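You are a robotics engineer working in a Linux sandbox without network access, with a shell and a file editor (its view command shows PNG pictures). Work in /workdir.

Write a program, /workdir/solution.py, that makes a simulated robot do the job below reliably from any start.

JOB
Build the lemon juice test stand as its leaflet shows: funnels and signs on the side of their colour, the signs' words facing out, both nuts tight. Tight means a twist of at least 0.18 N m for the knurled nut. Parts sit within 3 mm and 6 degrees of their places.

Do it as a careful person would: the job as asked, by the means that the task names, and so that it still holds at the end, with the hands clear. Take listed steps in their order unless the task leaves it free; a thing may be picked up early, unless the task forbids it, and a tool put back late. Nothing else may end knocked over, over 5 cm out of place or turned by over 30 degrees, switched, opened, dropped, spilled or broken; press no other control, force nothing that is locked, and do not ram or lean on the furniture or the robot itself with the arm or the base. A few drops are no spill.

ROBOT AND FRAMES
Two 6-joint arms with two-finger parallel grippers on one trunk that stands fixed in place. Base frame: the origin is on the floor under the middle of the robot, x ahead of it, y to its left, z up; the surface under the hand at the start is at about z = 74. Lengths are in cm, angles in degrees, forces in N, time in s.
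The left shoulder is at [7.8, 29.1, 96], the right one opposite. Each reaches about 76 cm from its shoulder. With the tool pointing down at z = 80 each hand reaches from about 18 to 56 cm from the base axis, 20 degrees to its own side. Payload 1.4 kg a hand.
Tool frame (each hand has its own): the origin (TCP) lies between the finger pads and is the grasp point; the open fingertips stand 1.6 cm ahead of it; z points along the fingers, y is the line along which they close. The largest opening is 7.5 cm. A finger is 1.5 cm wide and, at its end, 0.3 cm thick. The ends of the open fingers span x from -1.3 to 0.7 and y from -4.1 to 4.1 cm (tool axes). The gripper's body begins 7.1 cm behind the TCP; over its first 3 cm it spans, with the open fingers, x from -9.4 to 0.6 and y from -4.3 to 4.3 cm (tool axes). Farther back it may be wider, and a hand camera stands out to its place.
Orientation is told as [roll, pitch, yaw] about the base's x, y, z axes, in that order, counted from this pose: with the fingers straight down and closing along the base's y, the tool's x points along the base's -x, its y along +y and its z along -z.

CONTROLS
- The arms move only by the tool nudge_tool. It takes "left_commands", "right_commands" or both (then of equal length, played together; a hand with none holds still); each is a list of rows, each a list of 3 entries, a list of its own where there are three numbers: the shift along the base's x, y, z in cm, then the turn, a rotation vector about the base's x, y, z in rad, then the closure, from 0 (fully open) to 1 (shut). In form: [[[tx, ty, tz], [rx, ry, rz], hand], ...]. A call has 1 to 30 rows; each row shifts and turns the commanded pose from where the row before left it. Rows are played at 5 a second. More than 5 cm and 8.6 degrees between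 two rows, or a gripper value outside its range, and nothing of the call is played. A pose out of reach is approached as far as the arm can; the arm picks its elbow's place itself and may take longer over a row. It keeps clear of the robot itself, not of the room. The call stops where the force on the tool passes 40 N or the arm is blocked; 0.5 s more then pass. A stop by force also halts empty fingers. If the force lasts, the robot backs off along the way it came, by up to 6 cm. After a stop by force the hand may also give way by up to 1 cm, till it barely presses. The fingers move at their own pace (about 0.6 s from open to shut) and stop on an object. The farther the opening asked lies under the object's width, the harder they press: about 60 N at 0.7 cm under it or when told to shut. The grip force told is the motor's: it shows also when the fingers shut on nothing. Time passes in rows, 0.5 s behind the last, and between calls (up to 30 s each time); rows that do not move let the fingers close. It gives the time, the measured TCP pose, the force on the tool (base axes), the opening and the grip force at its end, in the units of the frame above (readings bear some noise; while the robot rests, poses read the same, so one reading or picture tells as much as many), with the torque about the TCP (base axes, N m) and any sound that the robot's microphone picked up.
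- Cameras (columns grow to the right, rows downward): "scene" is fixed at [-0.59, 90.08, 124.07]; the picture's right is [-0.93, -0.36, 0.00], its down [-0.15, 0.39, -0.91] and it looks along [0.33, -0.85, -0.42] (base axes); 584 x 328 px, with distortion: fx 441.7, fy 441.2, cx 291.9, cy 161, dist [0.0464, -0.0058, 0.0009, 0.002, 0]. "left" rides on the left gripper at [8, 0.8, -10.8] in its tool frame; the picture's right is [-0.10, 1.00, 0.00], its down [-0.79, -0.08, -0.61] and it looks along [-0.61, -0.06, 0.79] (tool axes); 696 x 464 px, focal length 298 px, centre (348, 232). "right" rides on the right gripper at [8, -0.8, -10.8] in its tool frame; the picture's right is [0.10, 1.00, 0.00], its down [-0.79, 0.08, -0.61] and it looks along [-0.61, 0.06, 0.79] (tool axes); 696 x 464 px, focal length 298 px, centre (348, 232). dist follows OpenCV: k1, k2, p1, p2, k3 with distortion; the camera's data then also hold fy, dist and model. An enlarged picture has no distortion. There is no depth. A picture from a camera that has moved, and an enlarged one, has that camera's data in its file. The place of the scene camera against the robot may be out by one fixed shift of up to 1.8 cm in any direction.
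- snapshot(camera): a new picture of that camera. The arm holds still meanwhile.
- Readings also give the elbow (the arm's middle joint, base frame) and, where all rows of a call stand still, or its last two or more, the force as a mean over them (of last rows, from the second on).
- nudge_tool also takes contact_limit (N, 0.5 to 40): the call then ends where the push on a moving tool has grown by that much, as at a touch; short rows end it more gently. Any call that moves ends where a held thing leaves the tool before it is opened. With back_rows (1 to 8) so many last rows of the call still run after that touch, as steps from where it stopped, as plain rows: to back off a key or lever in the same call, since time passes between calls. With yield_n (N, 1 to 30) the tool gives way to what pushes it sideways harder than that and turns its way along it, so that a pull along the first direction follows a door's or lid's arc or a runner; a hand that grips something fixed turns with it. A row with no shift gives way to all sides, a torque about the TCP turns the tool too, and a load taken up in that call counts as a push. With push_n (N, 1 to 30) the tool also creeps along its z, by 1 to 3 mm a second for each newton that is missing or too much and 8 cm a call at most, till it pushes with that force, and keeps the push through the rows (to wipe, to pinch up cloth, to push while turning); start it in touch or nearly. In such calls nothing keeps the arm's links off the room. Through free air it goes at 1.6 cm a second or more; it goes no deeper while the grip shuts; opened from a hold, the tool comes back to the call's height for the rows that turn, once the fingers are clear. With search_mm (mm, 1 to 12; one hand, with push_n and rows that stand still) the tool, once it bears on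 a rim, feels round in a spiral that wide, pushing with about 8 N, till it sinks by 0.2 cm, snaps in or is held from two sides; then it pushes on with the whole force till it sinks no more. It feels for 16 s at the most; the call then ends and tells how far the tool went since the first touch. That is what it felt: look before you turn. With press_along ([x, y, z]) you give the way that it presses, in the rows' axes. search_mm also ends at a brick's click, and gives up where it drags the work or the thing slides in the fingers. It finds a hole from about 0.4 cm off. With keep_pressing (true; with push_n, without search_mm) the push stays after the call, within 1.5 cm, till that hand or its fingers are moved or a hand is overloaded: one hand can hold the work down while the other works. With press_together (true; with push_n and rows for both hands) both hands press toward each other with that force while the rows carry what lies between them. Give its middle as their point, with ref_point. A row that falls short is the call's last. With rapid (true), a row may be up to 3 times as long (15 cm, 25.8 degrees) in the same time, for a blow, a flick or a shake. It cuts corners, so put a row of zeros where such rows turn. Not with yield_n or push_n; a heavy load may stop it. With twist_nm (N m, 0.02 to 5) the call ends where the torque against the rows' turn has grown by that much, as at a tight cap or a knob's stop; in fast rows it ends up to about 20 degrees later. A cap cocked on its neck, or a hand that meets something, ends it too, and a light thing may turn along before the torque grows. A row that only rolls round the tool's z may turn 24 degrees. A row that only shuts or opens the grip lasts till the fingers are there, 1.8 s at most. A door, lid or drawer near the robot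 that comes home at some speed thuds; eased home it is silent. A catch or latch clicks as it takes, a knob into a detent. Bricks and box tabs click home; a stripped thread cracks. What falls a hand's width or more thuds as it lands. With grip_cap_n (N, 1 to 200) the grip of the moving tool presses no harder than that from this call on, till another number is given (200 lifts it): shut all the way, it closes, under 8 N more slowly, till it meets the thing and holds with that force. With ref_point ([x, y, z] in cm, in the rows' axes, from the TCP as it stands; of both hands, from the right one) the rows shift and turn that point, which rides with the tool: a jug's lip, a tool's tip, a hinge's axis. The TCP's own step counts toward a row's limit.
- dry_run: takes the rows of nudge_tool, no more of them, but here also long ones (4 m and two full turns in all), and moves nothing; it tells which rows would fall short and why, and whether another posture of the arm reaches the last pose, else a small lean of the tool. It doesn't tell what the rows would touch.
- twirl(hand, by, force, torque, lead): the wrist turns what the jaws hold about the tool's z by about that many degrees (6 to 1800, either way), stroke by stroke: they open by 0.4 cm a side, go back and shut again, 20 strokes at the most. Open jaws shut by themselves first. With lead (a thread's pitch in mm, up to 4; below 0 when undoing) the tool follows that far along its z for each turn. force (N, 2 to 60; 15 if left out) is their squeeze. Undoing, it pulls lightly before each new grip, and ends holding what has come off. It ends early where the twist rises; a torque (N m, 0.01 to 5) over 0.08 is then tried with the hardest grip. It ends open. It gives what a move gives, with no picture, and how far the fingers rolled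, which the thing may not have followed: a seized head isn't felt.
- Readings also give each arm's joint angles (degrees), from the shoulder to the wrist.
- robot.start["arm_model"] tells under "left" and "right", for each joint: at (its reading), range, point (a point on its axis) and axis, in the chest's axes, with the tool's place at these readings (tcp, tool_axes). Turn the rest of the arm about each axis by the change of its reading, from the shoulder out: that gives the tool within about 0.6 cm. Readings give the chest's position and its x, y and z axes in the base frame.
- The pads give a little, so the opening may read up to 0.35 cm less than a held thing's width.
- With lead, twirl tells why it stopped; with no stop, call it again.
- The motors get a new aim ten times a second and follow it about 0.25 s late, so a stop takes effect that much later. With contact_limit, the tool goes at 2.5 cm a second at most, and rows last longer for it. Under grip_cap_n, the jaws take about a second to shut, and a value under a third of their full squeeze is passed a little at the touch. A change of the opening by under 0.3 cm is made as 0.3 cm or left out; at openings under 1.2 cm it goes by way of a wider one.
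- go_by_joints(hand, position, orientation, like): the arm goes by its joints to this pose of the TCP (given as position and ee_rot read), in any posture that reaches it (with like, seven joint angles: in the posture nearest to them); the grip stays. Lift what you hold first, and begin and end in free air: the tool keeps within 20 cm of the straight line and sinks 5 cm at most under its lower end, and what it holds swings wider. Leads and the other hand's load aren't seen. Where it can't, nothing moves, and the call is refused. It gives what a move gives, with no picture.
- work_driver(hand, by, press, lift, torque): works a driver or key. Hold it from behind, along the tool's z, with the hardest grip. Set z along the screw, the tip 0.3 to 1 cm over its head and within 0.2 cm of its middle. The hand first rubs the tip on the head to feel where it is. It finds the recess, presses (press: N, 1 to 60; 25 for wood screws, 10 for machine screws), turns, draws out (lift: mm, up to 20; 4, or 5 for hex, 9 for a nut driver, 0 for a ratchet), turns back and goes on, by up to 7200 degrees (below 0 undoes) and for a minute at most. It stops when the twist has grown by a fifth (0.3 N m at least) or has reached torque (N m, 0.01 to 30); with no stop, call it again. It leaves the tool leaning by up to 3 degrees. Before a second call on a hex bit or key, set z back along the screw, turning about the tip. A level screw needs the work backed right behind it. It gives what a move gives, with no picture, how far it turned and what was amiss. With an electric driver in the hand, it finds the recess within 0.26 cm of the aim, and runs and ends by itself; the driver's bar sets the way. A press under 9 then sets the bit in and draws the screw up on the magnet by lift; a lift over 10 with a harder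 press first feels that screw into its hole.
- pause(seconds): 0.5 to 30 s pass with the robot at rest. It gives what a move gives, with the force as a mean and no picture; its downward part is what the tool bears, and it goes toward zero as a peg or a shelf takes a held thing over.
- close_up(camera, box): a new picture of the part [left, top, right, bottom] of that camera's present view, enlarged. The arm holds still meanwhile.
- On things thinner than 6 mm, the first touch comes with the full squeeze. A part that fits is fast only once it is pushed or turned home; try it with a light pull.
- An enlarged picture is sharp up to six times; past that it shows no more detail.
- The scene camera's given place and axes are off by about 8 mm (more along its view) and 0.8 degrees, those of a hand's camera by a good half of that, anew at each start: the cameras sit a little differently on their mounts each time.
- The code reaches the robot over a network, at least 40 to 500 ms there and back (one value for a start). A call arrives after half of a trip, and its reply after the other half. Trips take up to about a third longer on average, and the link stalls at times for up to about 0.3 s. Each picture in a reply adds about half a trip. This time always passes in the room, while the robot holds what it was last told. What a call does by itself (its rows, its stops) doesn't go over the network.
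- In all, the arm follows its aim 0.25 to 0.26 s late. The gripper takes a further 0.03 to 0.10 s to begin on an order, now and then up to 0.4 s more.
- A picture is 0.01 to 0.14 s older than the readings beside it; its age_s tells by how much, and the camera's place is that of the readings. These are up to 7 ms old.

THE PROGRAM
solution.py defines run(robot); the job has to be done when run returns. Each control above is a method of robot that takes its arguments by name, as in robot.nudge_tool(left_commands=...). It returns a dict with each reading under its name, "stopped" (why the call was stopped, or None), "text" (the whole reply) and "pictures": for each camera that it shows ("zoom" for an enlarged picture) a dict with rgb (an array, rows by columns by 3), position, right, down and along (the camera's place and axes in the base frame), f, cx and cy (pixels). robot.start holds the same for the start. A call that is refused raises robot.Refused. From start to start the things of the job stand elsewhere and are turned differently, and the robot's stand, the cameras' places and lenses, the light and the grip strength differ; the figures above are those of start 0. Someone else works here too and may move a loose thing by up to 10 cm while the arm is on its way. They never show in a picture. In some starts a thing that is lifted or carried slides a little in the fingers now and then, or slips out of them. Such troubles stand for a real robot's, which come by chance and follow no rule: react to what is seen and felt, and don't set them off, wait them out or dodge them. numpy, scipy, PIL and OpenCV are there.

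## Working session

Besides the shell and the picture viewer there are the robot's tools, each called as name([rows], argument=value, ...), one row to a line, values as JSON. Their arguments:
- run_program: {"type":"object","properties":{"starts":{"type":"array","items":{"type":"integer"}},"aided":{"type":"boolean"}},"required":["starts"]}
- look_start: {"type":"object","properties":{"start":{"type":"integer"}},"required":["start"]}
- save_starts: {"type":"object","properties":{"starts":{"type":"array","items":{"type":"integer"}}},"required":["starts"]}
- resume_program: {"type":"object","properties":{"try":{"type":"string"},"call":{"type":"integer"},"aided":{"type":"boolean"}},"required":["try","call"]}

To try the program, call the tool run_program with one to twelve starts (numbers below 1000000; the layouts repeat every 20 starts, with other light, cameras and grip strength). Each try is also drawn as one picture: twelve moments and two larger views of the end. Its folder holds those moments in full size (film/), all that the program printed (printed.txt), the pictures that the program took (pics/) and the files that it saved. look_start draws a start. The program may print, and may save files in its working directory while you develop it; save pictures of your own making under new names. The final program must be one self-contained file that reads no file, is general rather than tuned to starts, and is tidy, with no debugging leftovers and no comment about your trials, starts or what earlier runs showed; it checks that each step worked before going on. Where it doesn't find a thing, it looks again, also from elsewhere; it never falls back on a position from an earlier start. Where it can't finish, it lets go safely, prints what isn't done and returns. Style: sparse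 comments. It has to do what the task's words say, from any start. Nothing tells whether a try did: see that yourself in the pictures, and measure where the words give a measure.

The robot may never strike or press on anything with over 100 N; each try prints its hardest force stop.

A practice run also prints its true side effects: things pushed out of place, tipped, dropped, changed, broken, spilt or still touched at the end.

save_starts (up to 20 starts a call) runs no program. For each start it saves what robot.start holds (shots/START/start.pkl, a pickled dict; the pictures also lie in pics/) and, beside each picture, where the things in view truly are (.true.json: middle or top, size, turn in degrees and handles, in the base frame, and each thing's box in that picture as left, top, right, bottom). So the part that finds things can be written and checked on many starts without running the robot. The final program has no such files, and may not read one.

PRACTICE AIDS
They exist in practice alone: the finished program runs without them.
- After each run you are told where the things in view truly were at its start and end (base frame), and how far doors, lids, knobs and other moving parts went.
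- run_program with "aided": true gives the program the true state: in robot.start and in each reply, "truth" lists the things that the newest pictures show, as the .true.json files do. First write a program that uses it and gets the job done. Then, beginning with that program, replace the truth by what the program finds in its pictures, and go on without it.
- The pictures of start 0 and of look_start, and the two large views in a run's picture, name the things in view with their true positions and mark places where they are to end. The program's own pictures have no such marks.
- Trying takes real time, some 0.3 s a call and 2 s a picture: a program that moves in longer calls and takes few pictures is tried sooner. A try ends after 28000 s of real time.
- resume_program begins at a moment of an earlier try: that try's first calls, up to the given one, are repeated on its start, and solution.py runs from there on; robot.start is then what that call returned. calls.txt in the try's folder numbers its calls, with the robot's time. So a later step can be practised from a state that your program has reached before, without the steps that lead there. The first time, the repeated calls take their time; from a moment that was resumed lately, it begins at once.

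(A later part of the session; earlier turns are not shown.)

```bash
cd /workdir && cat src/h_plan.py src/i_survey.py
```

```text
# ---------------------------------------------------------------- choosing grasps

TILTS = (-30, -15, 0, 7, 14, 21, 28, 35, 42, 49, 56, 63)
BACK_OFF, STAND_OFF = 4.0, 9.0
AIR = (shift(*np.transpose([(31, 0, 101), (37, 0, 105)]))[:, None] @ np.block([
    [Rotation.random(2500, random_state=0).as_matrix(), np.zeros((2500, 3, 1))],
    [np.zeros((2500, 1, 3)), np.ones((2500, 1, 1))]])).reshape(-1, 4, 4)


class Grasp:
    """A tool pose in a part's frame, the opening to come with, and the width between the pads."""

    def __init__(self, pose, opening, width, cost=0.0):
        self.pose, self.opening, self.width, self.cost = pose, opening, width, cost


def pinch(x, y, tips, depth, heading, tilt):
    """The tool pose with the fingertips down at the height tips, and their last stretch centred on x, y."""
    face = grid(np.arange(-3, 0.61, 0.05), [0], np.arange(-1, 1.61, 0.05))
    face = apply(pointing(0, tilt), face[face[:, 0] >= finger_back(face[:, 2])])
    low = face[:, 2].min()
    ahead = face[face[:, 2] < low + depth, 0].mean() if tilt else 0.0
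    return standing(x, y, tips, heading) @ shift(-ahead, 0, -low) @ pointing(0, tilt)


def make_grasps():
    def family(places, tips, depth, opening, width, cost=0.0, tilts=TILTS, best=None):
        level = {tilt: pinch(0, 0, tips, depth, 0, tilt) for tilt in tilts}
        return [Grasp(standing(x, y, 0, heading) @ level[tilt], opening, width, cost + (best is not None) * max(0, (best or 0) - tilt) / 10)
                for x, y, heading in places for tilt in tilts]

    def centred(step, first=0):
        return [(0, 0, heading) for heading in range(first, 360, step)]

    rim = [(4.08 * np.sin(np.radians(a)), -4.08 * np.cos(np.radians(a)), a + side)
           for a in range(45, 316, 15) for side in (0, 180)]
    along = [(x, 0, heading) for x in (-1.6, 0, 1.6) for heading in (0, 180)]
    by_foot = [Grasp(shift(z=4.6) @ turn(Y, 180) @ g.pose, g.opening, g.width)
               for g in family(along, 3.1, 1.5, 2.2, 0.4, tilts=(0, 21, 42, 49))]
    return dict(
        sign=family(centred(180, 90), 2.3, 1.8, 7.5, 5.6) + family(centred(180), 2.7, 1.8, 2.2, 0.4, 1.5) + by_foot,
        glass=family(centred(15), 4.8, 1.8, 6.4, 4.3) + family(centred(15), 6.3, 1.3, 6.4, 4.35, 2.0, (56, 63, 67)),
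        post=family(centred(90), 7.5, 1.8, 3.8, 1.8),
        bridge=family(centred(180, 90), 0.3, 0.9, 7.5, 6.9, tilts=TILTS[2:]),
        nut=family(centred(15), 0.3, 1.2, 4.4, 2.55),
        funnel=family(rim, 4.55, 0.8, 2.2, 0.45, 1.0) + family([(0, -5.4, 90), (0, -5.4, 270)], 4.0, 1.4, 3.2, 1.4, best=35),
        sieve=family(centred(90), 1.6, 1.4, 3.2, 1.36),
        cone=family(centred(30, 15), 1.15, 1.0, 6.6, 4.65))


def make_peeks():
    """Poses, in a cone's frame, for an empty hand whose camera is to see its underside."""
    mount, found = nominal_mount(0), []
    for heading, slant, roll in itertools.product(range(0, 360, 45), (10, 28), range(0, 360, 45)):
        camera = turn(Z, heading) @ turn(X, slant) @ turn(Z, roll) @ shift(z=-18) @ turn(X, -22)
        found.append(Grasp(camera @ inv(mount), FULL_OPENING, FULL_OPENING))
    return found


GRASPS, PEEKS = make_grasps(), make_peeks()


def effort(arm, tools, moves, easy_tilt=50):
    """How awkward these tool poses are, with the moves (lift, back) that go with them; inf where out of reach."""
    q = arm.joints(tools)
    room = leeway(q)
    able = room > 1
    for lift, back in moves:
        room[able] = np.minimum(room[able], leeway(arm.joints(shift(z=lift) @ tools[able] @ shift(z=-back))))
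    tilt = 180 - lean_of(tools)
    cost = 4 / np.maximum(room, 1) + (tilt / easy_tilt) ** 2 + (q[..., 4] / 60) ** 2 + (q[..., 5] / 150) ** 2 + (q[..., 0] / 90) ** 4
    cost += (np.maximum(50 - q[..., 2], 0) / 11) ** 2
    return np.where(room > 1.5, cost, np.inf)


def passing_costs(givers, takers):
    """For each pair of grasps the cost of handing over from one to the other; inf where the hands would touch."""
    def gaps(holding, coming):
        balls = np.array([np.vstack([hand_balls(0, g.opening) - [0, 0, back, 0, 0] for back in (0, 1.5, 4, STAND_OFF)]) for g in coming])
        points = apply(np.array([g.pose for g in coming]), balls[..., :3])
        sizes = balls[..., 3] + 1.0 * (1 - balls[..., 4])
        return np.array([np.min([solid.distance(apply(inv(T), points)) - sizes
                                 for solid, T in hand_solids(g.pose, g.width) + [(CAMERA, g.pose)]], (0, 2)) for g in holding])

    gap = np.minimum(gaps(givers, takers), gaps(takers, givers).T)
    facing = np.array([g.pose[:3, 2] for g in givers]) @ np.array([g.pose[:3, 2] for g in takers]).T
    return np.where(gap > 0.45, 5 + facing + 0.7 / np.maximum(gap, 0.1), np.inf)


def meeting(room, part, arm, grasp, offers):
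    """A pose in the air at which one arm holds the part and the other has one of the offered poses at it."""
    poses, moves = AIR @ shift(z=-part.shape.height / 2), [(0, STAND_OFF)]
    cost = effort(arm, poses @ grasp.pose, moves, 120)
    poses, cost = poses[np.isfinite(cost)], cost[np.isfinite(cost)]
    cost = cost[:, None] + effort(arm.mate, poses[:, None] @ np.array([g.pose for g in offers]), moves, 120)
    for n, k in zip(*np.unravel_index(np.argsort(cost, axis=None)[:min(40, np.isfinite(cost).sum())], cost.shape)):
        gap, balls = 4, []
        for hand, g in ((arm, grasp), (arm.mate, offers[k])):
            q = hand.joints(poses[n] @ g.pose @ shift(z=[0, -STAND_OFF]))
            gap = min(gap, room.clearance(hand, q, g.opening, without=[part]).min())
            balls.append(room.balls(hand, q[:1], g.opening))
        (a, size_a), (b, size_b) = balls
        apart, links = norm(a[0, :, None] - b[0]) - size_a[:, None] - size_b, len(LINK_SIZES)
        if gap > TRAVEL_GAP and min(apart[:links].min(), apart[:, :links].min()) > 3:
            return poses[n], offers[k]
    return None


class Planner:
    """Seeks the easiest way to take a part to one of the goals, by way of the table or the other hand if need be.

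    A hold is an arm with a grasp; cost rates each hold at each pose: the part's own, the goals and the stops."""

    def __init__(self, room, part, goals):
        self.room, self.part, self.holder = room, part, room.holder(part)
        self.grasps = list(GRASPS[part.kind])
        if self.holder:
            self.grasps.append(Grasp(inv(self.holder.load[1]), self.holder.grasp.opening, self.holder.grasp.width))
        self.held, self.own = np.array([g.pose for g in self.grasps]), np.array([g.cost for g in self.grasps])
        self.moves, self.checked, self.meetings = [(lift_for(part), 0), (0, BACK_OFF)], set(), {}
        self.poses, self.first_stop = np.array([part.pose, *goals]), 1 + len(goals)
        self.poses[0, 2, 3] = max(part.pose[2, 3], TABLE)
        self.cost = self.rate(self.poses)
        self.passing = np.full((2, len(self.grasps), len(self.grasps)), np.inf)

    def rate(self, poses):
        tools = poses[:, None] @ self.held
        cost = np.stack([effort(arm, tools, self.moves) + self.own / 2 for arm in self.room.arms], 1)
        for arm, tool in self.part.setbacks:
            near = (norm(tools[..., :3, 3] - tool[:3, 3]) < 3) & ((tools[..., :3, :3] * tool[:3, :3]).sum((-1, -2)) > 2.95)
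            cost[:, self.room.arms.index(arm)] += 3 * near
        return cost

    def cheapest(self, changes):
        """The best series of steps (how, pose's index, arm, grasp), each but the last leading to a new hold."""
        cost, count = self.cost, len(self.grasps)
        have = cost[0].copy()
        if self.holder:
            have[:] = np.inf
            have[self.room.arms.index(self.holder), -1] = 0
        trails = {hold: [] if self.holder else [("pick", 0, *hold)] for hold in np.ndindex(have.shape)}
        best = np.inf, []
        for left in range(changes, -1, -1):
            total = have + cost[1:self.first_stop]
            n, a, g = np.unravel_index(total.argmin(), total.shape)
            if total[n, a, g] < best[0]:
                best = total[n, a, g], trails[a, g] + [("seat", n + 1, a, g)]
            if not left:
                return best
            put = (have + cost).reshape(len(cost), -1)
            put[:self.first_stop] = np.inf
            by_table, by_air = put.min(1)[:, None, None] + cost + 3, (have[:, :, None] + self.passing)[::-1]
            further = {}
            for a, g in trails:
                n, giver = by_table[:, a, g].argmin(), by_air[a, :, g].argmin()
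                if by_table[n, a, g] < by_air[a, giver, g]:
                    before = divmod(put[n].argmin(), count)
                    further[a, g] = trails[before] + [("table", n, *before), ("pick", n, a, g)]
                else:
                    further[a, g] = trails[1 - a, giver] + [("air", giver, a, g)]
            have, trails = np.minimum(by_table.min(0), by_air.min(1)), further
            have[:, len(GRASPS[self.part.kind]):] = np.inf

    def holds_up(self, how, n, a, g):
        """Strikes what would touch something in this step; tells if there was nothing new to check."""
        arm = self.room.arms[a]
        if how == "air":
            if (n, a, g) not in self.meetings:
                self.meetings[n, a, g] = meeting(self.room, self.part, arm.mate, self.grasps[n], [self.grasps[g]])
            if self.meetings[n, a, g] is None:
                self.passing[1 - a, n, g] = np.inf
            return self.meetings[n, a, g] is not None
        if (n, a) in self.checked:
            return True
        self.checked.add((n, a))
        least = np.where(np.arange(len(self.grasps)) < len(GRASPS[self.part.kind]), 0.85, 0.5)
        for opening in {grasp.opening for grasp in self.grasps}:
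            for lift, back in [(0, 0)] + self.moves:
                which = np.flatnonzero(np.isfinite(self.cost[n, a]) & [grasp.opening == opening for grasp in self.grasps])
                if len(which):
                    q = arm.joints(shift(z=lift) @ self.poses[n] @ self.held[which] @ shift(z=-back))
                    self.cost[n, a, which[self.room.clearance(arm, q, opening, without=[self.part]) < least[which]]] = np.inf
        return False

    def search(self, changes):
        while True:
            total, steps = self.cheapest(changes)
            if all([self.holds_up(*step) for step in steps]):
                return total, steps

    def steps(self):
        """A list of (how, arm, grasp, the part's pose)."""
        if self.part.kind == "nut":
            self.cost[1:] += (180 - lean_of(self.poses[1:, None] @ self.held))[:, None] / 4
        total, steps = self.search(0)
        stops = free_poses(self.room, self.part) if total > 5 and self.part.kind != "sign" else []
        if stops:
            self.poses, self.cost = np.vstack([self.poses, stops]), np.vstack([self.cost, self.rate(np.array(stops))])
            total, steps = self.search(2)
        if total > (8 if self.part.kind == "sign" else 100):
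            self.passing[:] = passing_costs(self.grasps, self.grasps)
            total, steps = self.search(4)
        if not steps:
            raise NoWay(f"no grasp gets the {self.part.name} to its place")
        self.total = total #dev
        return [(how, self.room.arms[a], self.grasps[g], self.meetings[n, a, g][0] if how == "air" else self.poses[n])
                for how, n, a, g in steps]


def lift_for(part):
    return dict(sign=3.0, post=3.6).get(part.kind, max(2.5, DEPTH[part.kind] + 1.4))


def turned(pose, period, step=15):
    return [pose @ turn(Z, angle) for angle in np.arange(0, 360, period or step)]


def free_poses(room, part, margin=2.2, keep_out=(), count=14):
    """Free places on the table for a part, well spread, in many headings."""
    front, _, right, left = room.table
    places = grid(np.arange(max(front, 22), 60, 1.5), np.arange(right, left, 1.5), [TABLE])
    yaws = np.arange(0, 360, 15) + yaw_of(part.pose)
    long = part.kind == "bridge"
    outline = grid(np.arange(-14, 15, 2), (-2.8, 0, 2.8), [0]) if long else ring(part.shape.radius, 0, 12)
    outline = np.vstack([outline, np.zeros(3)])
    poses = standing(*places.T[:, :, None], yaws[:12] if long else yaws[:1]).reshape(-1, 4, 4)
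    points = apply(poses, outline)
    gap = np.minimum(points[..., 0] - front + 1.0, np.minimum(points[..., 1] - right, left - points[..., 1]) - 3).min(1)
    for solid, T in room.solids([part]) + room.fixtures + list(keep_out):
        points[..., 2] = np.clip(apply(T, solid.corners)[:, 2].mean(), TABLE, TABLE + 5)
        gap = np.minimum(gap, solid.distance(apply(inv(T), points)).min(1))
    poses, gap = poses[gap > margin], gap[gap > margin]
    worth = np.minimum(gap, 5) - 0.15 * np.abs(poses[:, 0, 3] - 35) - 0.06 * np.abs(poses[:, 1, 3])
    found = []
    while len(found) < count * (4 if long else 1) and np.isfinite(worth).any():
        found.append(poses[worth.argmax()])
        d = step_to(found[-1], poses)
        worth[(norm(d[:, :2]) < 6) & (np.abs(d[:, 5]) < 20)] = -np.inf
    return [T for pose in found for T in turned(pose, 180 * long)]


# ---------------------------------------------------------------- the first look round

LOOSE = (("funnel", "red", 1), ("funnel", "blue", 1), ("cone", None, 2), ("sieve", None, 2), ("nut", None, 2), ("glass", None, 2))


def look_from(room, x, y, z, tilt):
    """Both hands go to a place high over the table, mirrored, and take a picture."""
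    send({arm: arm.with_lead(arm.timed([arm.joints(shift(x, y * arm.side, z) @ pointing(0, tilt))], 3)) for arm in room.arms})
    return [room.look(arm) for arm in room.arms]


def calibrate_on_slab(room):
    views, sightings = [], []

    def add(view):
        views.append(view)
        fit = slab_in(view)
        if fit:
            sightings.append((view, view.inverse @ fit.pose))

    for count, place in enumerate(((25, 27, 107, 0), (33, 25, 109, 25), (30, 18, 108, 12), (36, 20, 104, 20))):
        if count < 2 or len(sightings) < 2:
            for view in look_from(room, *place):
                add(view)
    if not sightings:
        raise Trouble("the slab is nowhere to be seen")
    slab = calibrate(room.arms, sightings, {})
    room.fixtures.append((block((slab[0, 3] + 4, 120), (-70, 70), (60, 108)), np.eye(4)))
    for arm in room.arms:
        room.park(arm.mate)
        for q in telling_postures(room, arm, slab, 7):
            room.travel(arm, q)
            add(room.look(arm))
    room.park(room.arms[1])
    own = {arm: [view for view in views if view.arm is arm] for arm in room.arms}
    slab = calibrate(room.arms, sightings, {arm: fingers_in(own[arm]) for arm in room.arms})
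    say('calibrated', len(sightings), slab[:2, 3], yaw_of(slab), [a.errors for a in room.arms]) #dev
    for view in views:
        tool = view.arm.tool_at(view.posture)
        view.set_pose(tool @ view.arm.camera_mount())
        view.hands = hand_solids(tool, FULL_OPENING)
    for arm in room.arms:
        arm.wood = wood_of(own[arm])
    return slab, views


def take_stock(room, slab, views):
    """Lists the parts that the views show; gives the fixtures, and tells if no part is missing."""
    room.table = front, back, right, left = find_table(views)
    area, top = (front + 0.5, min(back, front + 58), right + 1, left - 1), (front + 1, back - 1, right + 1, left - 1)
    room.parts = [Part("slab", slab)]
    walls = [(block((14, 130), ys, (60, 170)), np.eye(4)) for ys in ((right - 30, right), (left, left + 30))]
    leaflet = [(Solid(SHAPES["leaflet"].solids[0].corners * 1.04), find_leaflet(views, slab) @ shift(-0.5, 0, -0.3))]
    bridge = find_bridge(views, area, room.solids() + leaflet)
    if bridge is not None:
        room.parts.append(Part("bridge", bridge))
    for kind, colour, count in LOOSE:
        if kind == "sieve":
            rack = find_rack(views, area, room.solids() + leaflet)
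            if rack is not None:
                room.parts += [Part("rack", rack)] + [Part(k, rack @ T, c) for k, c, T in rack_seats()]
        poses = find_loose(views, Part(kind, None, colour), area, top, room.solids() + leaflet, count)
        room.parts += [Part(kind, pose, colour) for pose in poses]
    return walls + leaflet, len(room.parts) == 17


def survey(room):
    slab, views = calibrate_on_slab(room)
    rounds = (((-24, 18, 100, 0), (-24, 40, 100, 0), (-14, 38, 102, 14)), ((-30, 30, 102, -10), (-12, 20, 104, 25), (-10, 42, 104, 35)))
    for places in rounds:
        for ahead, y, z, tilt in places:
            views += look_from(room, np.clip(slab[0, 3] + ahead, 25, 42), y, z, tilt)
        fixtures, complete = take_stock(room, slab, views)
        if complete:
            break
    room.fixtures = fixtures
    say('stock', np.array(room.table), [(p.name, p.pose[:2, 3], round(float(yaw_of(p.pose)))) for p in room.parts]) #dev
```

```bash
cd /workdir && cat src/j_hands.py
```

```text
# ---------------------------------------------------------------- taking and placing

GRIP_FORCE = dict(sign=25, glass=14, post=30, bridge=30, nut=25, funnel=30, sieve=25, cone=20)
# How far a part is inside what takes it.
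DEPTH = dict(sign=1.0, glass=0.7, post=1.6, bridge=2.2, nut=0.4, funnel=2.4, sieve=1.0, cone=2.8)
# For each try at a seat: how far to aim beyond it, as the camera looks, and how far to swing the part's ends.
ASIDE = ((0.05, 0), (0.07, 0), (0.18, 0), (0.05, 0), (-0.07, 0), (0.05, 0.1), (0.05, -0.1), (0.28, 0), (-0.17, 0))


def corners_of(part, pose=None):
    return apply(part.pose if pose is None else pose, np.vstack([s.corners for s in part.shape.solids]))


def in_the_way(room, *parts):
    held = [s for arm in room.arms if arm.load and arm.load[0] not in parts for s in arm.load[0].solids(arm.tool @ arm.load[1])]
    return room.solids(parts) + held


def fit_standing(room, part, views, sideways=0.3, turning=1.5):
    spread = [sideways, sideways, 0.12, 0.4, 0.4, turning if part.shape.period else 0]
    fit = Fit(part.shape, upright(part.pose), spread, views, in_the_way(room, part))
    say('    see', part.name, round(fit.match, 2), round(fit.weakest, 2), fit.count, step_to(part.pose, fit.pose)) #dev
    return fit


def fit_held(room, arm, views, looseness=1.0):
    """Updates how the part lies in the hand, trying also whether it has slid."""
    part, held = arm.load
    tool, others = arm.tool, in_the_way(room, part)
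    firm, slid = (Fit(part.shape, tool @ held, spread_in(tool, tool @ held, np.array(sigmas)), views, others)
                  for sigmas in (looseness * np.array([0.12, 0.04, 0.12, 0.8, 1.5, 0.8]), [0.5, 0.08, 0.6, 1.5, 4.5, 1.5]))
    fit = slid if slid.worth > firm.worth + 0.12 or not firm.good else firm
    say('    held', part.name, round(fit.match, 2), round(fit.weakest, 2), fit.count, step_to(held, inv(tool) @ fit.pose), 'SLID' * (fit is slid)) #dev
    if fit.good:
        arm.load = part, inv(tool) @ fit.pose
    return fit


def look_at_held(room, arm, looseness=1.0):
    return fit_held(room, arm, [room.look(arm, corners_of(arm.load[0], arm.tool @ arm.load[1]))], looseness)


def close_on(arm, part, grasp, pose):
    held = inv(arm.tool) @ pose
    arm.grip(0, GRIP_FORCE[part.kind])
    say('    width', arm.width) #dev
    if not max(grasp.width - 0.6, 0.4 * grasp.width) < arm.width < grasp.width + 0.4:
        arm.grip(grasp.opening)
        arm.line(arm.tool @ shift(z=-BACK_OFF))
        raise Trouble(f"the fingers missed the {part.name}")
    arm.load, arm.grasp = (part, shift(y=-(held @ grasp.pose)[1, 3]) @ held), grasp


def find_again(room, arm, part):
    """Looks round the place where a part was last seen, from farther off each time."""
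    x, y = part.pose[:2, 3]
    front, back, right, left = room.table
    top = front + 1, back - 1, right + 1, left - 1
    area = max(x - 15, front), min(x + 15, back), max(y - 15, right), min(y + 15, left)
    views, fixtures = [room.look(arm)], room.fixtures
    room.fixtures = fixtures + [(drum((13, 0), (13, part.shape.height)), standing(x, y))]
    try:
        q = room.viewpoints(arm, np.array([x, y, TABLE]), (28, 42))
        for bearing in (0, -40, 40):
            sight = np.array([x, y]) - (arm.tool_at(q) @ arm.mount)[:, :2, 3]
            turned_off = np.degrees(np.arctan2(sight[:, 1], sight[:, 0])) - bearing
            room.travel(arm, q[(np.abs(turned_off) + 2 * np.abs(norm(sight) - 15)).argmin()])
            views.append(room.look(arm))
    finally:
        room.fixtures = fixtures
    solids = room.solids([part]) + fixtures[2:]
    fit = fit_standing(room, part, best_views(views, part.shape, part.pose, solids, 2), 0.5, 5)
    if fit.good:
        part.pose = upright(fit.pose)
        return
    poses = [find_bridge(views, area, solids)] if part.kind == "bridge" else find_loose(views, part, area, top, solids)
    if not poses or poses[0] is None:
        raise Trouble(f"the {part.name} is not to be found")
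    part.pose, part.keyed = poses[0], False
    say('    found again', part.pose[:2, 3]) #dev


def pick(room, arm, part, grasp):
    """Takes the part and lifts it, unless a closer look calls for another plan."""
    room.park(arm.mate)
    arm.opening = grasp.opening
    room.travel(arm, arm.joints(part.pose @ grasp.pose @ shift(z=-BACK_OFF)))
    view = room.look(arm, np.vstack([corners_of(part, shift(d, d) @ part.pose) for d in (-0.7, 0.7)]))
    fit = fit_standing(room, part, [view], 0.4, 3 if part.keyed else dict(sieve=25, cone=9).get(part.kind, 3))
    if not fit.good:
        find_again(room, arm, part)
        raise Trouble(f"the {part.name} was not where it had been")
    change = step_to(part.pose, fit.pose)
    part.pose = upright(fit.pose)
    if abs(change[5]) > 6 or norm(change[:3]) > 1.2:
        return
    tool = part.pose @ grasp.pose
    arm.follow(np.vstack([arm.straight(A, B) for A, B in ((arm.tool, tool @ shift(z=-3)), (tool @ shift(z=-3), tool))]), 1.0)
    say('    came', step_to(arm.tool, tool)) #dev
    arm.trim(tool, np.eye(4), 0.08, 4)
    for _ in range(2):
        if not -0.25 < arm.tool[2, 3] - tool[2, 3] < 0.15:
            arm.sink(arm.tool[2, 3] - tool[2, 3], np.eye(4))
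            say('    sank', step_to(arm.tool, tool)) #dev
    close_on(arm, part, grasp, part.pose)
    look_at_held(room, arm)
    arm.line(shift(z=lift_for(part)) @ arm.tool)
    look_at_held(room, arm, 0.6)


def hand_over(room, part, taker, grasp, pose):
    giver = taker.mate
    room.park(taker)
    room.travel(giver, giver.joints(pose @ inv(giver.load[1])))
    look_at_held(room, giver, 0.7)
    pose, taker.opening = giver.tool @ giver.load[1], grasp.opening
    room.travel(taker, taker.joints(pose @ grasp.pose @ shift(z=-STAND_OFF)))
    for back, doubt in ((3.5, 0.5), (1.5, 0.15), (0, 0.1)):
        view = room.look(taker, np.vstack([corners_of(part, shift(d, d, d) @ pose) for d in (-doubt, doubt)]))
        view.hands = hand_solids(taker.tool, taker.width) + hand_solids(pose @ inv(giver.load[1]), giver.width)
        fit = Fit(part.shape, pose, doubt * np.array([1, 1, 1, 4, 4, 4]), [view])
        say('    offered', round(fit.match, 2), round(fit.weakest, 2), fit.count, step_to(pose, fit.pose)) #dev
        if not fit.good and back > 1:
            taker.line(pose @ grasp.pose @ shift(z=-STAND_OFF))
            raise Trouble(f"the {part.name} can't be made out in the other hand")
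        pose = fit.pose if fit.good else pose
        taker.line(pose @ grasp.pose @ shift(z=-back), 0.8)
        say('    came', step_to(taker.tool, pose @ grasp.pose @ shift(z=-back))) #dev
    close_on(taker, part, grasp, pose)
    giver.load = None
    giver.grip(giver.grasp.opening)
    giver.line(giver.tool @ shift(z=-STAND_OFF))
    look_at_held(room, taker, 1.5)


def read_socket(room, arm):
    """Shows the held cone's underside to the other hand: the ribs leave open how its square socket lies."""
    (part, held), viewer = arm.load, arm.mate
    found = meeting(room, part, arm, Grasp(inv(held), arm.grasp.opening, arm.grasp.width), PEEKS)
    if not found:
        raise Trouble("the cone's underside can't be brought into view")
    pose, peek = found
    room.park(viewer)
    room.travel(arm, arm.joints(pose @ inv(held)))
    look_at_held(room, arm, 0.7)
    pose = arm.tool @ arm.load[1]
    room.travel(viewer, viewer.joints(pose @ peek.pose))
    view = room.look(viewer, np.vstack([corners_of(part, shift(d, d, d) @ pose) for d in (-1, 1)]))
    pose = Fit(part.shape, pose, [0.6, 0.6, 0.6, 2, 2, 2], [view]).pose
    matches = [Fit(SHAPES["socket"], pose @ turn(Z, yaw), [0.04] * 3 + [1.5] * 3, [view], search=False).match for yaw in (0, 30, 60)]
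    say('    socket', np.array(matches)) #dev
    if max(matches) < sorted(matches)[1] + 0.2:
        raise Trouble("the cone's socket can't be made out")
    arm.load, part.keyed = (part, arm.load[1] @ turn(Z, 30 * np.argmax(matches))), True


def let_go(room, arm):
    part, held = arm.load
    arm.relax()
    part.pose = upright(arm.tool @ held)
    arm.load = None
    arm.grip(arm.grasp.opening)
    arm.line(arm.tool @ shift(z=-BACK_OFF))
    fit = fit_standing(room, part, [room.look(arm, corners_of(part))])
    if fit.good:
        part.pose = fit.pose
    else:
        find_again(room, arm, part)


def fit_support(room, support, views, shape=None, apart=(), looseness=1.0):
    guess = upright(support.pose) if looseness >= 1 else support.pose
    fit = Fit(shape or support.shape, guess, np.array([0.25, 0.25, 0.2, 0.6, 0.6, 0.7]) * looseness, views,
              in_the_way(room, support, *apart))
    say('    base', support.name, round(fit.match, 2), round(fit.weakest, 2), fit.count, step_to(support.pose, fit.pose)) #dev
    if fit.good:
        support.pose = fit.pose
    return fit


def aim(room, arm, seat, yaw, looseness=0.3):
    """Looks at the held part and its seat together; gives the pose that the part is to have."""
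    part, held = arm.load
    if part.kind == "bridge":
        posts = [seat.below("post", s) for s in (-1, 1)]
        views = [room.look(arm)] + [room.look(arm, apply(post.pose, ring(3, POST_TOP))) for post in posts]
        fit_held(room, arm, views, looseness)
        fit_support(room, seat.support, views, SHAPES["frame"], posts, max(looseness, 0.4))
        return seat.pose() @ turn(Z, yaw)
    views = [room.look(arm)] if seat.support.kind in ("slab", "bridge") else []
    views.append(room.look(arm, np.vstack([corners_of(part, arm.tool @ held), corners_of(part, seat.pose())])))
    fit_held(room, arm, views[-1:], looseness)
    fit_support(room, seat.support, views, looseness=max(looseness, 0.4))
    return seat.pose() @ turn(Z, yaw)


def insert(room, arm, seat, goal):
    """Lowers the held part into its seat; after a miss it aims anew, and later a little aside."""
    part = arm.load[0]
    depth, yaw = DEPTH[part.kind], yaw_of(inv(seat.pose()) @ goal)
    radius, entered = part.shape.radius if part.shape.period else 0.1, min(0.4, depth / 2)

    def tool_for(height):
        return shift(z=height) @ goal @ inv(arm.load[1])

    def height():
        return (arm.tool @ arm.load[1])[2, 3] - goal[2, 3]

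    def askew():
        return step_to(arm.tool @ arm.load[1], goal)[5] * bool(part.shape.period)

    def press_home():
        arm.line(moved(arm.tool @ arm.load[1], [0, 0, -height() - 0.2, 0, 0, askew()]) @ inv(arm.load[1]), 0.6, free=False)
        say('    down', step_to(goal, arm.tool @ arm.load[1])) #dev
        if height() > 0.15:
            arm.wiggle(3, arm.load[1])

    room.park(arm.mate)
    room.travel(arm, arm.joints(tool_for(depth + 1.4)))
    for attempt, (ahead, twist) in enumerate(ASIDE):
        if attempt % 3 == 0:
            arm.line(tool_for(depth + 1.4), 0.6, free=False)
            goal = aim(room, arm, seat, yaw, 1.5)
        arm.line(tool_for(depth + 0.35), 0.8, free=not attempt)
        say('    came', step_to(goal, arm.tool @ arm.load[1])) #dev
        arm.trim(shift(z=depth) @ goal, arm.load[1], 0.07, 3, radius)
        goal = aim(room, arm, seat, yaw)
        sight = goal[:2, 3] - (arm.tool @ arm.mount)[:2, 3]
        target = moved(goal, [*ahead * sight / norm(sight), depth - 0.05, 0, 0, np.degrees(twist / max(radius, 2))])
        arm.trim(target, arm.load[1], radius=radius)
        arm.sink(height() - depth + 0.6, arm.load[1])
        say('    probe', depth, step_to(goal, arm.tool @ arm.load[1])) #dev
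        if height() > depth - entered:
            arm.wiggle(2.5, arm.load[1])
            say('    wiggle', step_to(goal, arm.tool @ arm.load[1])) #dev
        if height() < depth - entered:
            press_home()
        goal = aim(room, arm, seat, yaw)
        say('    seen', step_to(goal, arm.tool @ arm.load[1])) #dev
        truth(part.kind) #dev
        if height() < min(0.3, depth / 2):
            if part.kind in ("funnel", "sieve") and abs(askew()) > 2:
                press_home()
            return
        arm.line(shift(z=depth + 0.8 - height()) @ arm.tool, 0.5, free=False)
    raise Trouble(f"the {part.name} does not go in")


def set_down(room, arm, pose):
    room.park(arm.mate)
    room.travel(arm, arm.joints(shift(z=2.5) @ pose @ inv(arm.load[1])))
    look_at_held(room, arm, 0.7)
    arm.line(shift(z=0.3) @ pose @ inv(arm.load[1]), 0.7)
    arm.line(shift(z=-0.3) @ pose @ inv(arm.load[1]), 0.5, free=False)
    say('    set', step_to(pose, arm.tool @ arm.load[1])) #dev
    let_go(room, arm)


# ---------------------------------------------------------------- the nuts

PITCH, THREAD, NUT_OPENING, TIGHTENING = 0.1, 0.6, 5.4, 0.35


def widest_sweep(room, nut):
    """The arm, the hold and the headings with which a nut can be turned farthest at a stroke."""
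    headings, options = np.arange(-140, 141, 10.0), []
    for arm, tilt in itertools.product(room.arms, range(0, 50, 7)):
        hold = pinch(0, 0, 0.55, 1.0, 0, tilt)
        able = np.ones(len(headings), bool)
        for height in (-THREAD, 3.0):
            q = arm.joints(standing(*nut.pose[:2, 3], nut.pose[2, 3] + height, headings) @ hold)
            able &= leeway(q) > 4
        able[able] = room.clearance(arm, q[able], NUT_OPENING, without=[nut]) > 1 if able.any() else False
        labels, count = ndimage.label(able)
        for run in (headings[labels == k + 1] for k in range(count)):
            span = min(np.ptp(run), 180)
            options.append((span - 1.5 * tilt, arm, hold, run.mean() + span / 2, span))
    if not options or max(option[4] for option in options) < 30:
        raise NoWay("the nut is out of reach")
    return max(options, key=lambda option: option[0])[1:]


def swing(arm, nut, hold, start, end, speed, press=0.0, **options):
    """Swings the hand round the nut's axis; gives the heading reached and the reply."""
    headings = np.linspace(start, end, int(abs(end - start) / 4) + 2)
    heights = nut.pose[2, 3] + np.minimum(headings - start, 0) * PITCH / 360
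    path = arm.timed(arm.joints(standing(*nut.pose[:2, 3], heights, headings) @ hold)[1:], speed)
    push = np.array([arm.bracing(np.array([0, 0, -press]), np.eye(4), q) for q in path])
    reply = arm.send(arm.with_lead(path) + push, **options)
    return end + wrap(yaw_of(arm.tool @ inv(hold)) - end), reply


def screw_on(room, seat):
    """Runs a nut down its stud stroke by stroke, then tightens it."""
    nut = seat.part
    arm, hold, start, span = widest_sweep(room, nut)

    def gap():
        views = [room.look(arm), room.look(arm, corners_of(nut))]
        fit_support(room, seat.support, views)
        fit = fit_standing(room, nut, views[1:])
        if not fit.good:
            raise Trouble("the nut is not on its stud")
        nut.pose = upright(fit.pose)
        truth('nut') #dev
        return step_to(seat.pose(), nut.pose)[Z] + THREAD

    def come():
        arm.opening = NUT_OPENING
        room.travel(arm, arm.joints(standing(*nut.pose[:3, 3] + [0, 0, 3], start) @ hold))
        gap()
        arm.line(standing(*nut.pose[:3, 3], start) @ hold)

    def grip(force):
        for _ in range(3):
            arm.grip(0, force)
            if abs(arm.width - 2.4) < 0.3:
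                return
            say('   MISSED', arm.width) #dev
            arm.grip(NUT_OPENING)
            arm.line(shift(z=3) @ arm.tool)
            come()
        raise Trouble("the fingers miss the nut")

    def stroke(left):
        """Turns the nut and swings back; tells if it met a stop."""
        force, speed = (28, 3) if left < 0.15 else (15, 5)
        grip(force)
        heading, reply = swing(arm, nut, hold, start, start - span, speed, 1.5 * (left > THREAD - 0.15), twist_nm=0.2)
        if not reply["stopped"]:
            idling.append(reply[arm.name + "_torque"][Z])
        say('   stroke', round(start - heading), arm.width, reply[arm.name + '_torque']) #dev
        arm.relax()
        arm.grip(NUT_OPENING)
        nut.pose = shift(z=(heading - start) * PITCH / 360) @ nut.pose
        swing(arm, nut, hold, heading, start, 5)
        return bool(reply["stopped"])

    def tighten():
        """Turns in short steps till the wrist reads enough more than it did while the nut ran free."""
        grip(60)
        heading, torque = start, 0
        while torque < TIGHTENING and heading > start - span + 6:
            _, reply = swing(arm, nut, hold, heading, heading - 6, 1.5)
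            heading -= 6
            torque = reply[arm.name + "_torque"][Z] - np.median(idling)
            say('   tighten', start - heading, round(torque, 2), arm.width); truth('nut') #dev
        arm.relax()
        arm.grip(NUT_OPENING)
        return torque >= TIGHTENING

    idling = [0.1]
    room.park(arm.mate)
    come()
    for count in range(int(360 * 10 / span)):
        if count % 3 == 0:
            left = gap()
            say('   gap', left) #dev
        if stroke(left - count % 3 * span * PITCH / 360) and gap() < 0.15:
            if tighten():
                arm.line(shift(z=3) @ arm.tool)
                return
            swing(arm, nut, hold, yaw_of(arm.tool @ inv(hold)), start, 5)
    raise Trouble("the nut does not get tight")
```

```bash
cd /workdir && cat src/k_job.py dev/rec.py dev/ed.py dev/lab.py
```

```text
# ---------------------------------------------------------------- the job

class Seat:
    """A place in the stand: on top of its supports, at an offset in the first one's frame."""

    def __init__(self, room, kind, side):
        self.room, self.kind, self.side = room, kind, side
        self.colour = ("red" if side > 0 else "blue") if kind in ("sign", "funnel") else kind
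        self.name = kind + {1: " on the red side", 0: "", -1: " on the blue side"}[side]
        self.part, self.done = None, False

    def below(self, kind, side=None):
        return next(s.part for s in self.room.seats if s.kind == kind and side in (None, s.side))

    @property
    def support(self):
        if self.kind in ("nut", "funnel"):
            return self.below("bridge")
        if self.kind in ("sieve", "cone"):
            return self.below("funnel" if self.kind == "sieve" else "sieve", self.side)
        return self.room.parts[0]

    def pose(self):
        slab, T, s = self.room.parts[0].pose, self.support.pose, self.side
        if self.kind in ("nut", "funnel"):
            T = T @ turn(Z, 180 * (abs(yaw_of(inv(slab) @ T)) > 90))
        x, y, rim = dict(
            sign=(SLOT_X, SLOT_Y, SLAB_TOP), glass=(RING_X, ROW_Y, SLAB_TOP), post=(SOCKET_X, ROW_Y, SLAB_TOP),
            bridge=(0, ROW_Y, SLAB_TOP - DEPTH["post"] + POST_TOP), nut=(SOCKET_X, 0, POST_TOP - POST_WOOD),
            funnel=(RING_X, 0, BRIDGE_TOP), sieve=(0, 0, FUNNEL_TOP), cone=(0, 0, 3.2))[self.kind]
        T = T @ shift(s * x, y, rim - DEPTH[self.kind])
        return standing(*T[:3, 3], yaw_of(slab)) if self.kind == "sieve" else T

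    def takes(self, part):
        miss = inv(self.pose()) @ part.pose
        askew = wrap(yaw_of(miss), part.shape.period) if part.shape.period else 0
        return norm(miss[:2, 3]) < 0.7 and abs(miss[2, 3]) < 0.45 and abs(askew) < 4.5


def step_on(room, part, goals, seat=None):
    """Takes the next step toward one of the goals, in a seat or on the table; tells if the part is there."""
    steps = Planner(room, part, goals).steps()
    how, arm, grasp, pose = steps[0]
    say(room.robot.t, len(room.robot.log), part.name, [(h, a.name, round(180 - lean_of(g.pose)), T[:2, 3]) for h, a, g, T in steps]) #dev
    try:
        if how == "pick":
            pick(room, arm, part, grasp)
        elif how == "air":
            hand_over(room, part, arm, grasp, pose)
        elif seat and part.kind == "cone" and not part.keyed:
            read_socket(room, arm)
            return False
        elif how == "table" or not seat:
            set_down(room, arm, pose)
        else:
            insert(room, arm, seat, pose)
            let_go(room, arm)
            say('    result', step_to(seat.pose(), part.pose), seat.takes(part)); truth(part.kind) #dev
            return seat.takes(part)
    except Dropped:
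        arm = room.holder(part)
        say('    DROP', (arm.tool @ arm.load[1])[:3, 3]); truth(part.kind) #dev
        part.pose, arm.load = standing(*(arm.tool @ arm.load[1])[:2, 3]), None
        arm.grip(FULL_OPENING)
        find_again(room, arm, part)
        return False
    except Trouble as trouble:
        say('    TROUBLE', trouble) #dev
        part.setbacks.append((arm, pose @ grasp.pose))
        return False
    return how == "seat"


def make_way(room, part, goals):
    """Moves aside the nearest loose part that keeps the hands from this one."""
    parts = room.parts
    loose = [p for p in parts if p is not part and not p.done and p.kind not in ("slab", "rack", "sign")]
    loose.sort(key=lambda p: norm(p.pose[:2, 3] - part.pose[:2, 3]))
    for count, other in enumerate(loose[:4]):
        room.parts = [p for p in parts if p not in loose[:count + 1]]
        try:
            Planner(room, part, goals).steps()
        except NoWay:
            continue
        finally:
            room.parts = parts
        places = free_poses(room, other, keep_out=[(drum((20, 0), (20, 9)), upright(part.pose))])
        if places and any(step_on(room, other, places) for _ in range(8)):
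            return
    raise Trouble(f"no grasp gets the {part.name} to its place")


def fill(room, seat):
    free = [p for p in room.parts if (p.kind, p.colour) == (seat.kind, seat.colour) and not p.done]
    part = min(free, key=lambda p: norm(p.pose[:2, 3] - seat.pose()[:2, 3]))
    for _ in range(20):
        goals = turned(seat.pose(), 30 if part.kind == "cone" and not part.keyed else part.shape.period)
        try:
            if step_on(room, part, goals, seat):
                part.done, seat.part = True, part
                return
        except NoWay:
            make_way(room, part, goals)
    raise Trouble(f"the {part.name} could not be put in its place")


def build(room):
    for seat in room.seats:
        if seat.part is None:
            fill(room, seat)
            if seat.kind == "nut":
                screw_on(room, seat)
            seat.done = True
            checkpoint(room, f'{seat.kind}{seat.side}') #dev


def withdraw(room):
    """Sets down whatever is still held and draws both hands back."""
    for arm in room.arms:
        with contextlib.suppress(Trouble):
            if arm.load:
                part = arm.load[0]
                any(step_on(room, part, free_poses(room, part)) for _ in range(4))
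    for arm in room.arms + room.arms[:1]:
        with contextlib.suppress(Trouble):
            room.park(arm)


def run(robot):
    room = Room(robot)
    room.seats = [Seat(room, kind, side) for kind in ("sign", "glass", "post", "bridge", "nut", "funnel", "sieve", "cone")
                  for side in ((0,) if kind == "bridge" else (1, -1))]
    try:
        survey(room)
        checkpoint(room, 'survey') #dev
        build(room)
    except (Trouble, robot.Refused) as trouble:
        say(traceback.format_exc()) #dev
        print(f"Stopped: {trouble}.")
    withdraw(room)
    left = [seat.name for seat in room.seats if not seat.done]
    print("Not done: " + ", ".join(left) if left else "The stand is built.")
import pickle, time, base64, zlib, traceback, io
np.set_printoptions(precision=2, suppress=True, linewidth=220)
def say(*a):
    print(*[str(x).replace('array(','').replace('np.float64','') for x in a],file=open('say.txt','a'))
class Rec:
    def __init__(s,robot,base=0):
        s._r=robot;s.start=robot.start;s.Refused=robot.Refused;s.log=[None]*base+[('start',{},s.strip(robot.start))];s.t=0;s.views=[]
    def strip(s,r):
        r=dict(r)
        if 'pictures' in r: r['pictures']={k:{a:b for a,b in p.items() if a!='rgb'} for k,p in r['pictures'].items()}
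        return r
    def __getattr__(s,name):
        if name.startswith('__'): raise AttributeError(name)
        def f(**kw):
            try: r=getattr(s._r,name)(**kw)
            except s.Refused as e:
                s.log.append((name,kw,{'refused':str(e)}));say('   REFUSED',len(s.log)-1,e);raise
            s.log.append((name,kw,s.strip(r)));s.t=r.get('time_s',s.t);s.last=r
            if r.get('stopped'): say('   STOP',len(s.log)-1,r['stopped'])
            for l in r.get('text','').split('\n'):
                if 'sound' in l or 'heard' in l: say('   SOUND',len(s.log)-1,l)
            return r
        return f
    def save(s): pickle.dump(s.log,open('log.pkl','wb'))
class _P(pickle.Pickler):
    def persistent_id(s,o):
        if isinstance(o,type) and globals().get(o.__name__) is o and o.__module__==Room.__module__: return ('c',o.__name__)
        if type(o).__name__=='Rec': return ('r',)
        if isinstance(o,Shape):
            for k,v in SHAPES.items():
                if v is o: return ('s',k)
def dumps(o):
    b=io.BytesIO();_P(b).dump(o);return b.getvalue()
def loads(data,robot):
    class U(pickle.Unpickler):
        def persistent_load(s,p): return robot if p[0]=='r' else globals()[p[1]] if p[0]=='c' else SHAPES[p[1]]
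    return U(io.BytesIO(data)).load()
class Halt(BaseException): pass
STOP_AT=None;STATE=None
def checkpoint(room,name):
    n=len(room.robot.log)-1
    open(f'ck_{n:04d}_{name}.pkl','wb').write(dumps(room));say('CK',n,name,room.robot.t,round(time.time()-T0),round(time.process_time()))
    if name==STOP_AT: raise Halt()
T0=time.time()
_Fit=Fit
class Fit(_Fit):
    def __init__(s,shape,guess,spread,views,others=(),*a,**k):
        super().__init__(shape,guess,spread,views,others,*a,**k)
        kind=[n for n,v in SHAPES.items() if v is shape]
        if kind and REC and all(hasattr(v,'call') for v in views):
            with open('fits.pkl','ab') as f: f.write(dumps(dict(kind=kind[0],guess=guess,spread=s.spread,pose=s.pose,match=s.match,others=[(o.corners,T) for o,T in others],views=[dict(call=v.call,f=v.f,centre=v.centre,pose=v.pose,hands=[(o.corners,T) for o,T in v.hands]) for v in views])))
_look=Room.look
def _looked(room,arm,points=None):
    v=_look(room,arm,points);v.call=len(room.robot.log)-1;cv2.imwrite(f'p{v.call}.png',v.rgb[:,:,::-1]);return v
Room.look=_looked
REC=None
_run=run
def run(robot):
    global REC
    REC=r=Rec(robot,STATE[0] if STATE else 0)
    try:
        if STATE: resumed(loads(zlib.decompress(base64.b64decode(STATE[1])),r))
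        else: _run(r)
    except Halt: pass
    except Exception:
        say(traceback.format_exc());print(traceback.format_exc()[-600:])
    finally: r.save()
def truth(*names):
    for l in REC.log[:-6:-1]:
        if l and l[2].get('truth'):
            T=l[2]['truth'];T=T['things'] if isinstance(T,dict) and 'things' in T else T
            say('    TRUE',[tuple(v for k,v in t.items() if k not in('box','size','foot_top_z')) for t in T if any(n in t['name'] for n in names)]);return
def fresh(room):
    room.arms[0].mate,room.arms[1].mate=room.arms[::-1]
    for p in room.parts: p.shape=SHAPES[p.kind]
    for a in room.arms:
        if not hasattr(a,'gain'): a.gain,a.bias,a.threshold=np.ones(6),np.zeros(6),np.full((2,6),1.35)
def resumed(room):
    fresh(room)
    try: build(room)
    except Trouble: say(traceback.format_exc())
    withdraw(room)
def sub(f,a,b):
    f='/workdir/src/'+[n for n in __import__('os').listdir('/workdir/src') if n.startswith(f)][0];s=open(f).read();assert s.count(a)==1,(f,s.count(a),a);open(f,'w').write(s.replace(a,b))
def between(f,a,z,b):
    """replaces from the start of a up to the start of z (None: end of file)"""
    f='/workdir/src/'+[n for n in __import__('os').listdir('/workdir/src') if n.startswith(f)][0];s=open(f).read();assert s.count(a)==1,(f,s.count(a),a);i=s.index(a);j=s.index(z,i+1) if z else len(s);open(f,'w').write(s[:i]+b+s[j:])
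import sys,glob,os,pickle,time
sys.path.insert(0,'/workdir')
for _f in sorted(glob.glob('/workdir/src/*.py')): exec(compile(open(_f).read(),_f,'exec'))
from mont import mont
from lay import things
np.set_printoptions(precision=2,suppress=True,linewidth=200)
class Fake: pass
def rundir(n,s=None): return glob.glob(f'/workdir/runs/{int(n):03d}_start{"*" if s is None else s}')[0]
def survey_data(d,cal=True):
    r=Fake();r.start=pickle.load(open(d+'/log.pkl','rb'))[0][2];room=Room(r);A={a.name:a for a in room.arms};V=[]
    for p in pickle.load(open(d+'/views.pkl','rb')):
        a=A[p['arm']];a.q=a.command=p['posture'];V.append(View(p,a,[]))
    def repose():
        for v in V: T=v.arm.tool_at(v.posture);v.set_pose(T@v.arm.camera_mount());v.hands=hand_solids(T,7.5)
    repose()
    if os.path.exists(d+'/cal.pkl'): S,F=pickle.load(open(d+'/cal.pkl','rb'))
    else:
        S=[(i,v.inverse@f.pose) for i,v in enumerate(V[:18]) for f in [slab_in(v)] if f];F={a.name:fingers_in([v for v in V if v.arm is a]) for a in room.arms}
        pickle.dump((S,F),open(d+'/cal.pkl','wb'))
    S=[(V[i],T) for i,T in S];F={A[k]:f for k,f in F.items()}
    slab=calibrate(room.arms,S,F);repose()
    return room,V,S,F,slab
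def overlay(view,shape,T,E=None,size=420,pad=15,col=(0,255,0)):
    if E is None:
        eye=apply(inv(T),view.eye);E=shape.outline(eye)
        for s in shape.solids: E=E[~s.hides(eye,E[:,:3],-.04)]
    u=view.project(apply(T,E[:,:3]));lo=u.min(0)-pad;hi=u.max(0)+pad;k=min(size*1.5/(hi-lo)[0],size/(hi-lo)[1]);c=(lo+hi)/2
    o=np.array([size*.75,size/2])-c*k
    im=cv2.warpAffine((255*(view.rgb[:,:,::-1]/255.)**.75).astype(np.uint8),np.array([[k,0,o[0]],[0,k,o[1]]]),(int(size*1.5),size),flags=cv2.INTER_CUBIC)
    for p in u*k+o: cv2.circle(im,(int(p[0]*16),int(p[1]*16)),14,col,-1,cv2.LINE_AA,4)
    return im
KIND={'marble slab':'slab','funnel bridge':'bridge','square post':'post','test glass':'glass','knurled nut':'nut','pip sieve':'sieve','reamer cone':'cone','post holder':'rack'}
def true_parts(i,slab=None,T=None):
    out=[]
    for t in (T or things(i%20)):
        n=t['name'];k=KIND.get(n) or n.split()[1];P=standing(t['centre'][0],t['centre'][1],t['foot_top_z'][0],t['yaw'])
        if k=='funnel': P=P@shift(y=.95)
        out.append(Part(k,P,None if n in KIND else n.split()[0]))
    if slab is not None:
        D=slab@inv([p for p in out if p.kind=='slab'][0].pose)
        for p in out: p.pose=D@p.pose
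    return out
import io
def fits(d):
    class U(pickle.Unpickler):
        def persistent_load(s,p): return None if p[0]=='r' else globals()[p[1]] if p[0]=='c' else SHAPES[p[1]]
    f=open(d+'/fits.pkl','rb');out=[]
    while True:
        try: out.append(U(f).load())
        except EOFError: return out
def ck(d,call):
    class U(pickle.Unpickler):
        def persistent_load(s,p): return None if p[0]=='r' else globals()[p[1]] if p[0]=='c' else SHAPES[p[1]]
    return U(open(glob.glob(f'{d}/ck_{call:04d}_*')[0],'rb')).load()
def view_of(d,v):
    V=View.__new__(View);f=f'{d}/p{v["call"]}.png'
    V.rgb=cv2.imread(f)[:,:,::-1].copy();V.size=np.array(V.rgb.shape[1::-1]);V.f=v['f'];V.centre=v['centre'];V.set_pose(v['pose']);V.hands=[(Solid(c),T) for c,T in v['hands']];V.call=v['call'];return V
def refit(d,F,**k): return Fit(SHAPES[F['kind']],F['guess'],k.pop('spread',F['spread']),[view_of(d,v) for v in F['views']],[(Solid(c),T) for c,T in F['others']],**k)
def show(d,calls,out='v/a.png',cols=3,w=620):
    """pictures with the visible edge samples of all fits made on them"""
    FS=fits(d);ims=[]
    for c in calls:
        im=None
        for F in FS:
            for v in F['views']:
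                if v['call']!=c: continue
                V=view_of(d,v)
                if im is None: im=cv2.resize((255*(V.rgb[:,:,::-1]/255.)**.75).astype(np.uint8),None,fx=1.5,fy=1.5,interpolation=cv2.INTER_CUBIC)
                f=Fit.__new__(Fit);f.shape=SHAPES[F['kind']];f.views=[V];f.blockers=[[(Solid(c_),T) for c_,T in F['others']]+V.hands]
                E=f.samples(F['pose'])[0]
                for p in (V.project(apply(F['pose'],E[:,:3]))+.5)*1.5-.5: cv2.circle(im,(int(p[0]*16),int(p[1]*16)),30,(0,255,0) if F['match']>.3 else (255,0,255),-1,cv2.LINE_AA,4)
        if im is None: im=cv2.imread(f'{d}/p{c}.png')
        cv2.putText(im,str(c),(5,30),0,1,(0,255,255),2);ims.append(im)
    mont(ims,out,cols,w)
def dims(make,p0,recs,sig=.1,iters=5,widths=(.2,.15,.1,.07,.05),loose=1.):
    """recs: (dir, fit record). Joint Gauss-Newton on the shape's parameters and all poses."""
    names=list(p0);p=np.array([p0[n] for n in names],float);p_0=p.copy();mk=lambda p:make(**dict(zip(names,p)))
    D=[]
    for d,F in recs:
        f=Fit.__new__(Fit);f.views=[view_of(d,v) for v in F['views']][-1:];f.guess=F['pose'];f.spread=F['spread']*loose;f.images=[v.smooth() for v in f.views]
        f.blockers=[[(Solid(c),T) for c,T in F['others']]+v.hands for v in f.views];f.z=np.zeros(6);D.append(f)
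    for width in widths:
      for rep in range(2):
        S=mk(p);Sp=[mk(p+1e-3*e) for e in np.eye(len(p))];H=np.eye(len(p))/sig**2;g=-(p-p_0)/sig**2;keep=[];ms=[]
        for f in D:
            v=f.views[0];poses=f.pose_at(f.z+np.vstack([np.zeros(6),1e-3*np.eye(6)]));T=poses[0];eye=apply(inv(T),v.eye);E=S.outline(eye);m=np.ones(len(E),bool)
            for so in S.solids: m&=~so.hides(eye,E[:,:3],-.04)
            P=apply(T,E[:,:3]);m&=v.inside(v.project(P),5)&v.sees(P,f.blockers[0],-.1)
            u,n=f.across(v,poses,E[m]);sc=v.scale(T[:3,3]);reach=max(width*sc,2);off,w=f.nearest_edges(f.images[0],u[0],n[0],reach);noise=np.hypot(.5,.015*sc)
            A=((u[1:]-u[0])*n[0]).sum(-1).T/1e-3/noise;b=off/noise
            B=np.array([((v.project(apply(T,o[m,:3]))-u[0])*n[0]).sum(-1)/1e-3/noise if len(o)==len(m) else 0*b for o in (s.outline(eye) for s in Sp)]).T
            w2=.3*w/(1+(b/(reach/noise/2.5))**2);Haa=A.T@(A*w2[:,None])+np.eye(6);Hab=A.T@(B*w2[:,None]);ga=A.T@(w2*b)-f.z;K=np.linalg.inv(Haa)
            H+=B.T@(B*w2[:,None])-Hab.T@K@Hab;g+=B.T@(w2*b)-Hab.T@K@ga;keep.append((K,Hab,ga));ms.append(np.mean(w*np.exp(-.5*(b/1.5)**2)))
        dp=np.linalg.solve(H,g);p=p+dp
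        for f,(K,Hab,ga) in zip(D,keep): f.z=f.z+K@(ga-Hab@dp)
    print({n:(round(float(x),3),round(float(s),3)) for n,x,s in zip(names,p,np.sqrt(np.diag(np.linalg.inv(H))))},np.array(ms))
    return mk(p),D
def recs(kind,runs,least=.3):
    return [(rundir(*(r if isinstance(r,tuple) else (r,))),F) for r in runs for F in fits(rundir(*(r if isinstance(r,tuple) else (r,)))) if F['kind']==kind and F['match']>least]
def show_dims(S,D,idx,cols=3):
    mont([overlay(D[i].views[0],S,D[i].pose_at(D[i].z)) for i in idx],'v/a.png',cols,620)
def motion_log(d,room=None):
    """per nudge call and arm: (call, arm, commands, q before, q after)"""
    L=pickle.load(open(d+'/log.pkl','rb'));k=next(i for i,l in enumerate(L) if l)
    if room is None: r=Fake();r.start=L[k][2];room=Room(r)
    out=[]
    for i,(name,kw,r) in list(enumerate(L))[k+1:] if not k else [(i,L[i]) for i in range(k+1,len(L))]:
        if name!='nudge_tool' or 'refused' in r: continue
        for a in room.arms:
            rows=kw.get(a.name+'_commands')
            if rows:
                T=forward(a.side,a.command);C=[a.command]
                for t,w,_ in rows: T=moved(T,np.r_[t,np.degrees(w)]);C.append(inverse(a.side,T))
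                q0=a.q.copy();a.command=C[-1];a.read(r,r['stopped']);out.append((i,a,np.array(C),q0,a.q.copy()))
    return out
def bench(d):
    """room with calibrated arms, survey views, slab pose"""
    L=pickle.load(open(d+'/log.pkl','rb'));n=int(sorted(glob.glob(d+'/ck_*survey*'))[0].split('ck_')[1][:4]);old=ck(d,n)
    r=Fake();r.start=L[0][2];room=Room(r);V=[];A={a.name:a for a in room.arms}
    for a,o in zip(room.arms,old.arms): a.errors=o.errors
    for i,(name,kw,rep) in enumerate(L[:n+1]):
        if 'left_joint angles' in rep:
            for a in room.arms: a.read(rep,None)
        if name=='snapshot':
            a=A[kw['camera']];p=dict(rep['pictures'][a.name]);p['rgb']=cv2.imread(f'{d}/p{i}.png')[:,:,::-1].copy();v=View(p,a,hand_solids(a.tool,7.5));v.call=i;V.append(v)
    for a in room.arms: a.wood=wood_of([v for v in V if v.arm is a])
    return room,V,old.parts[0].pose
```

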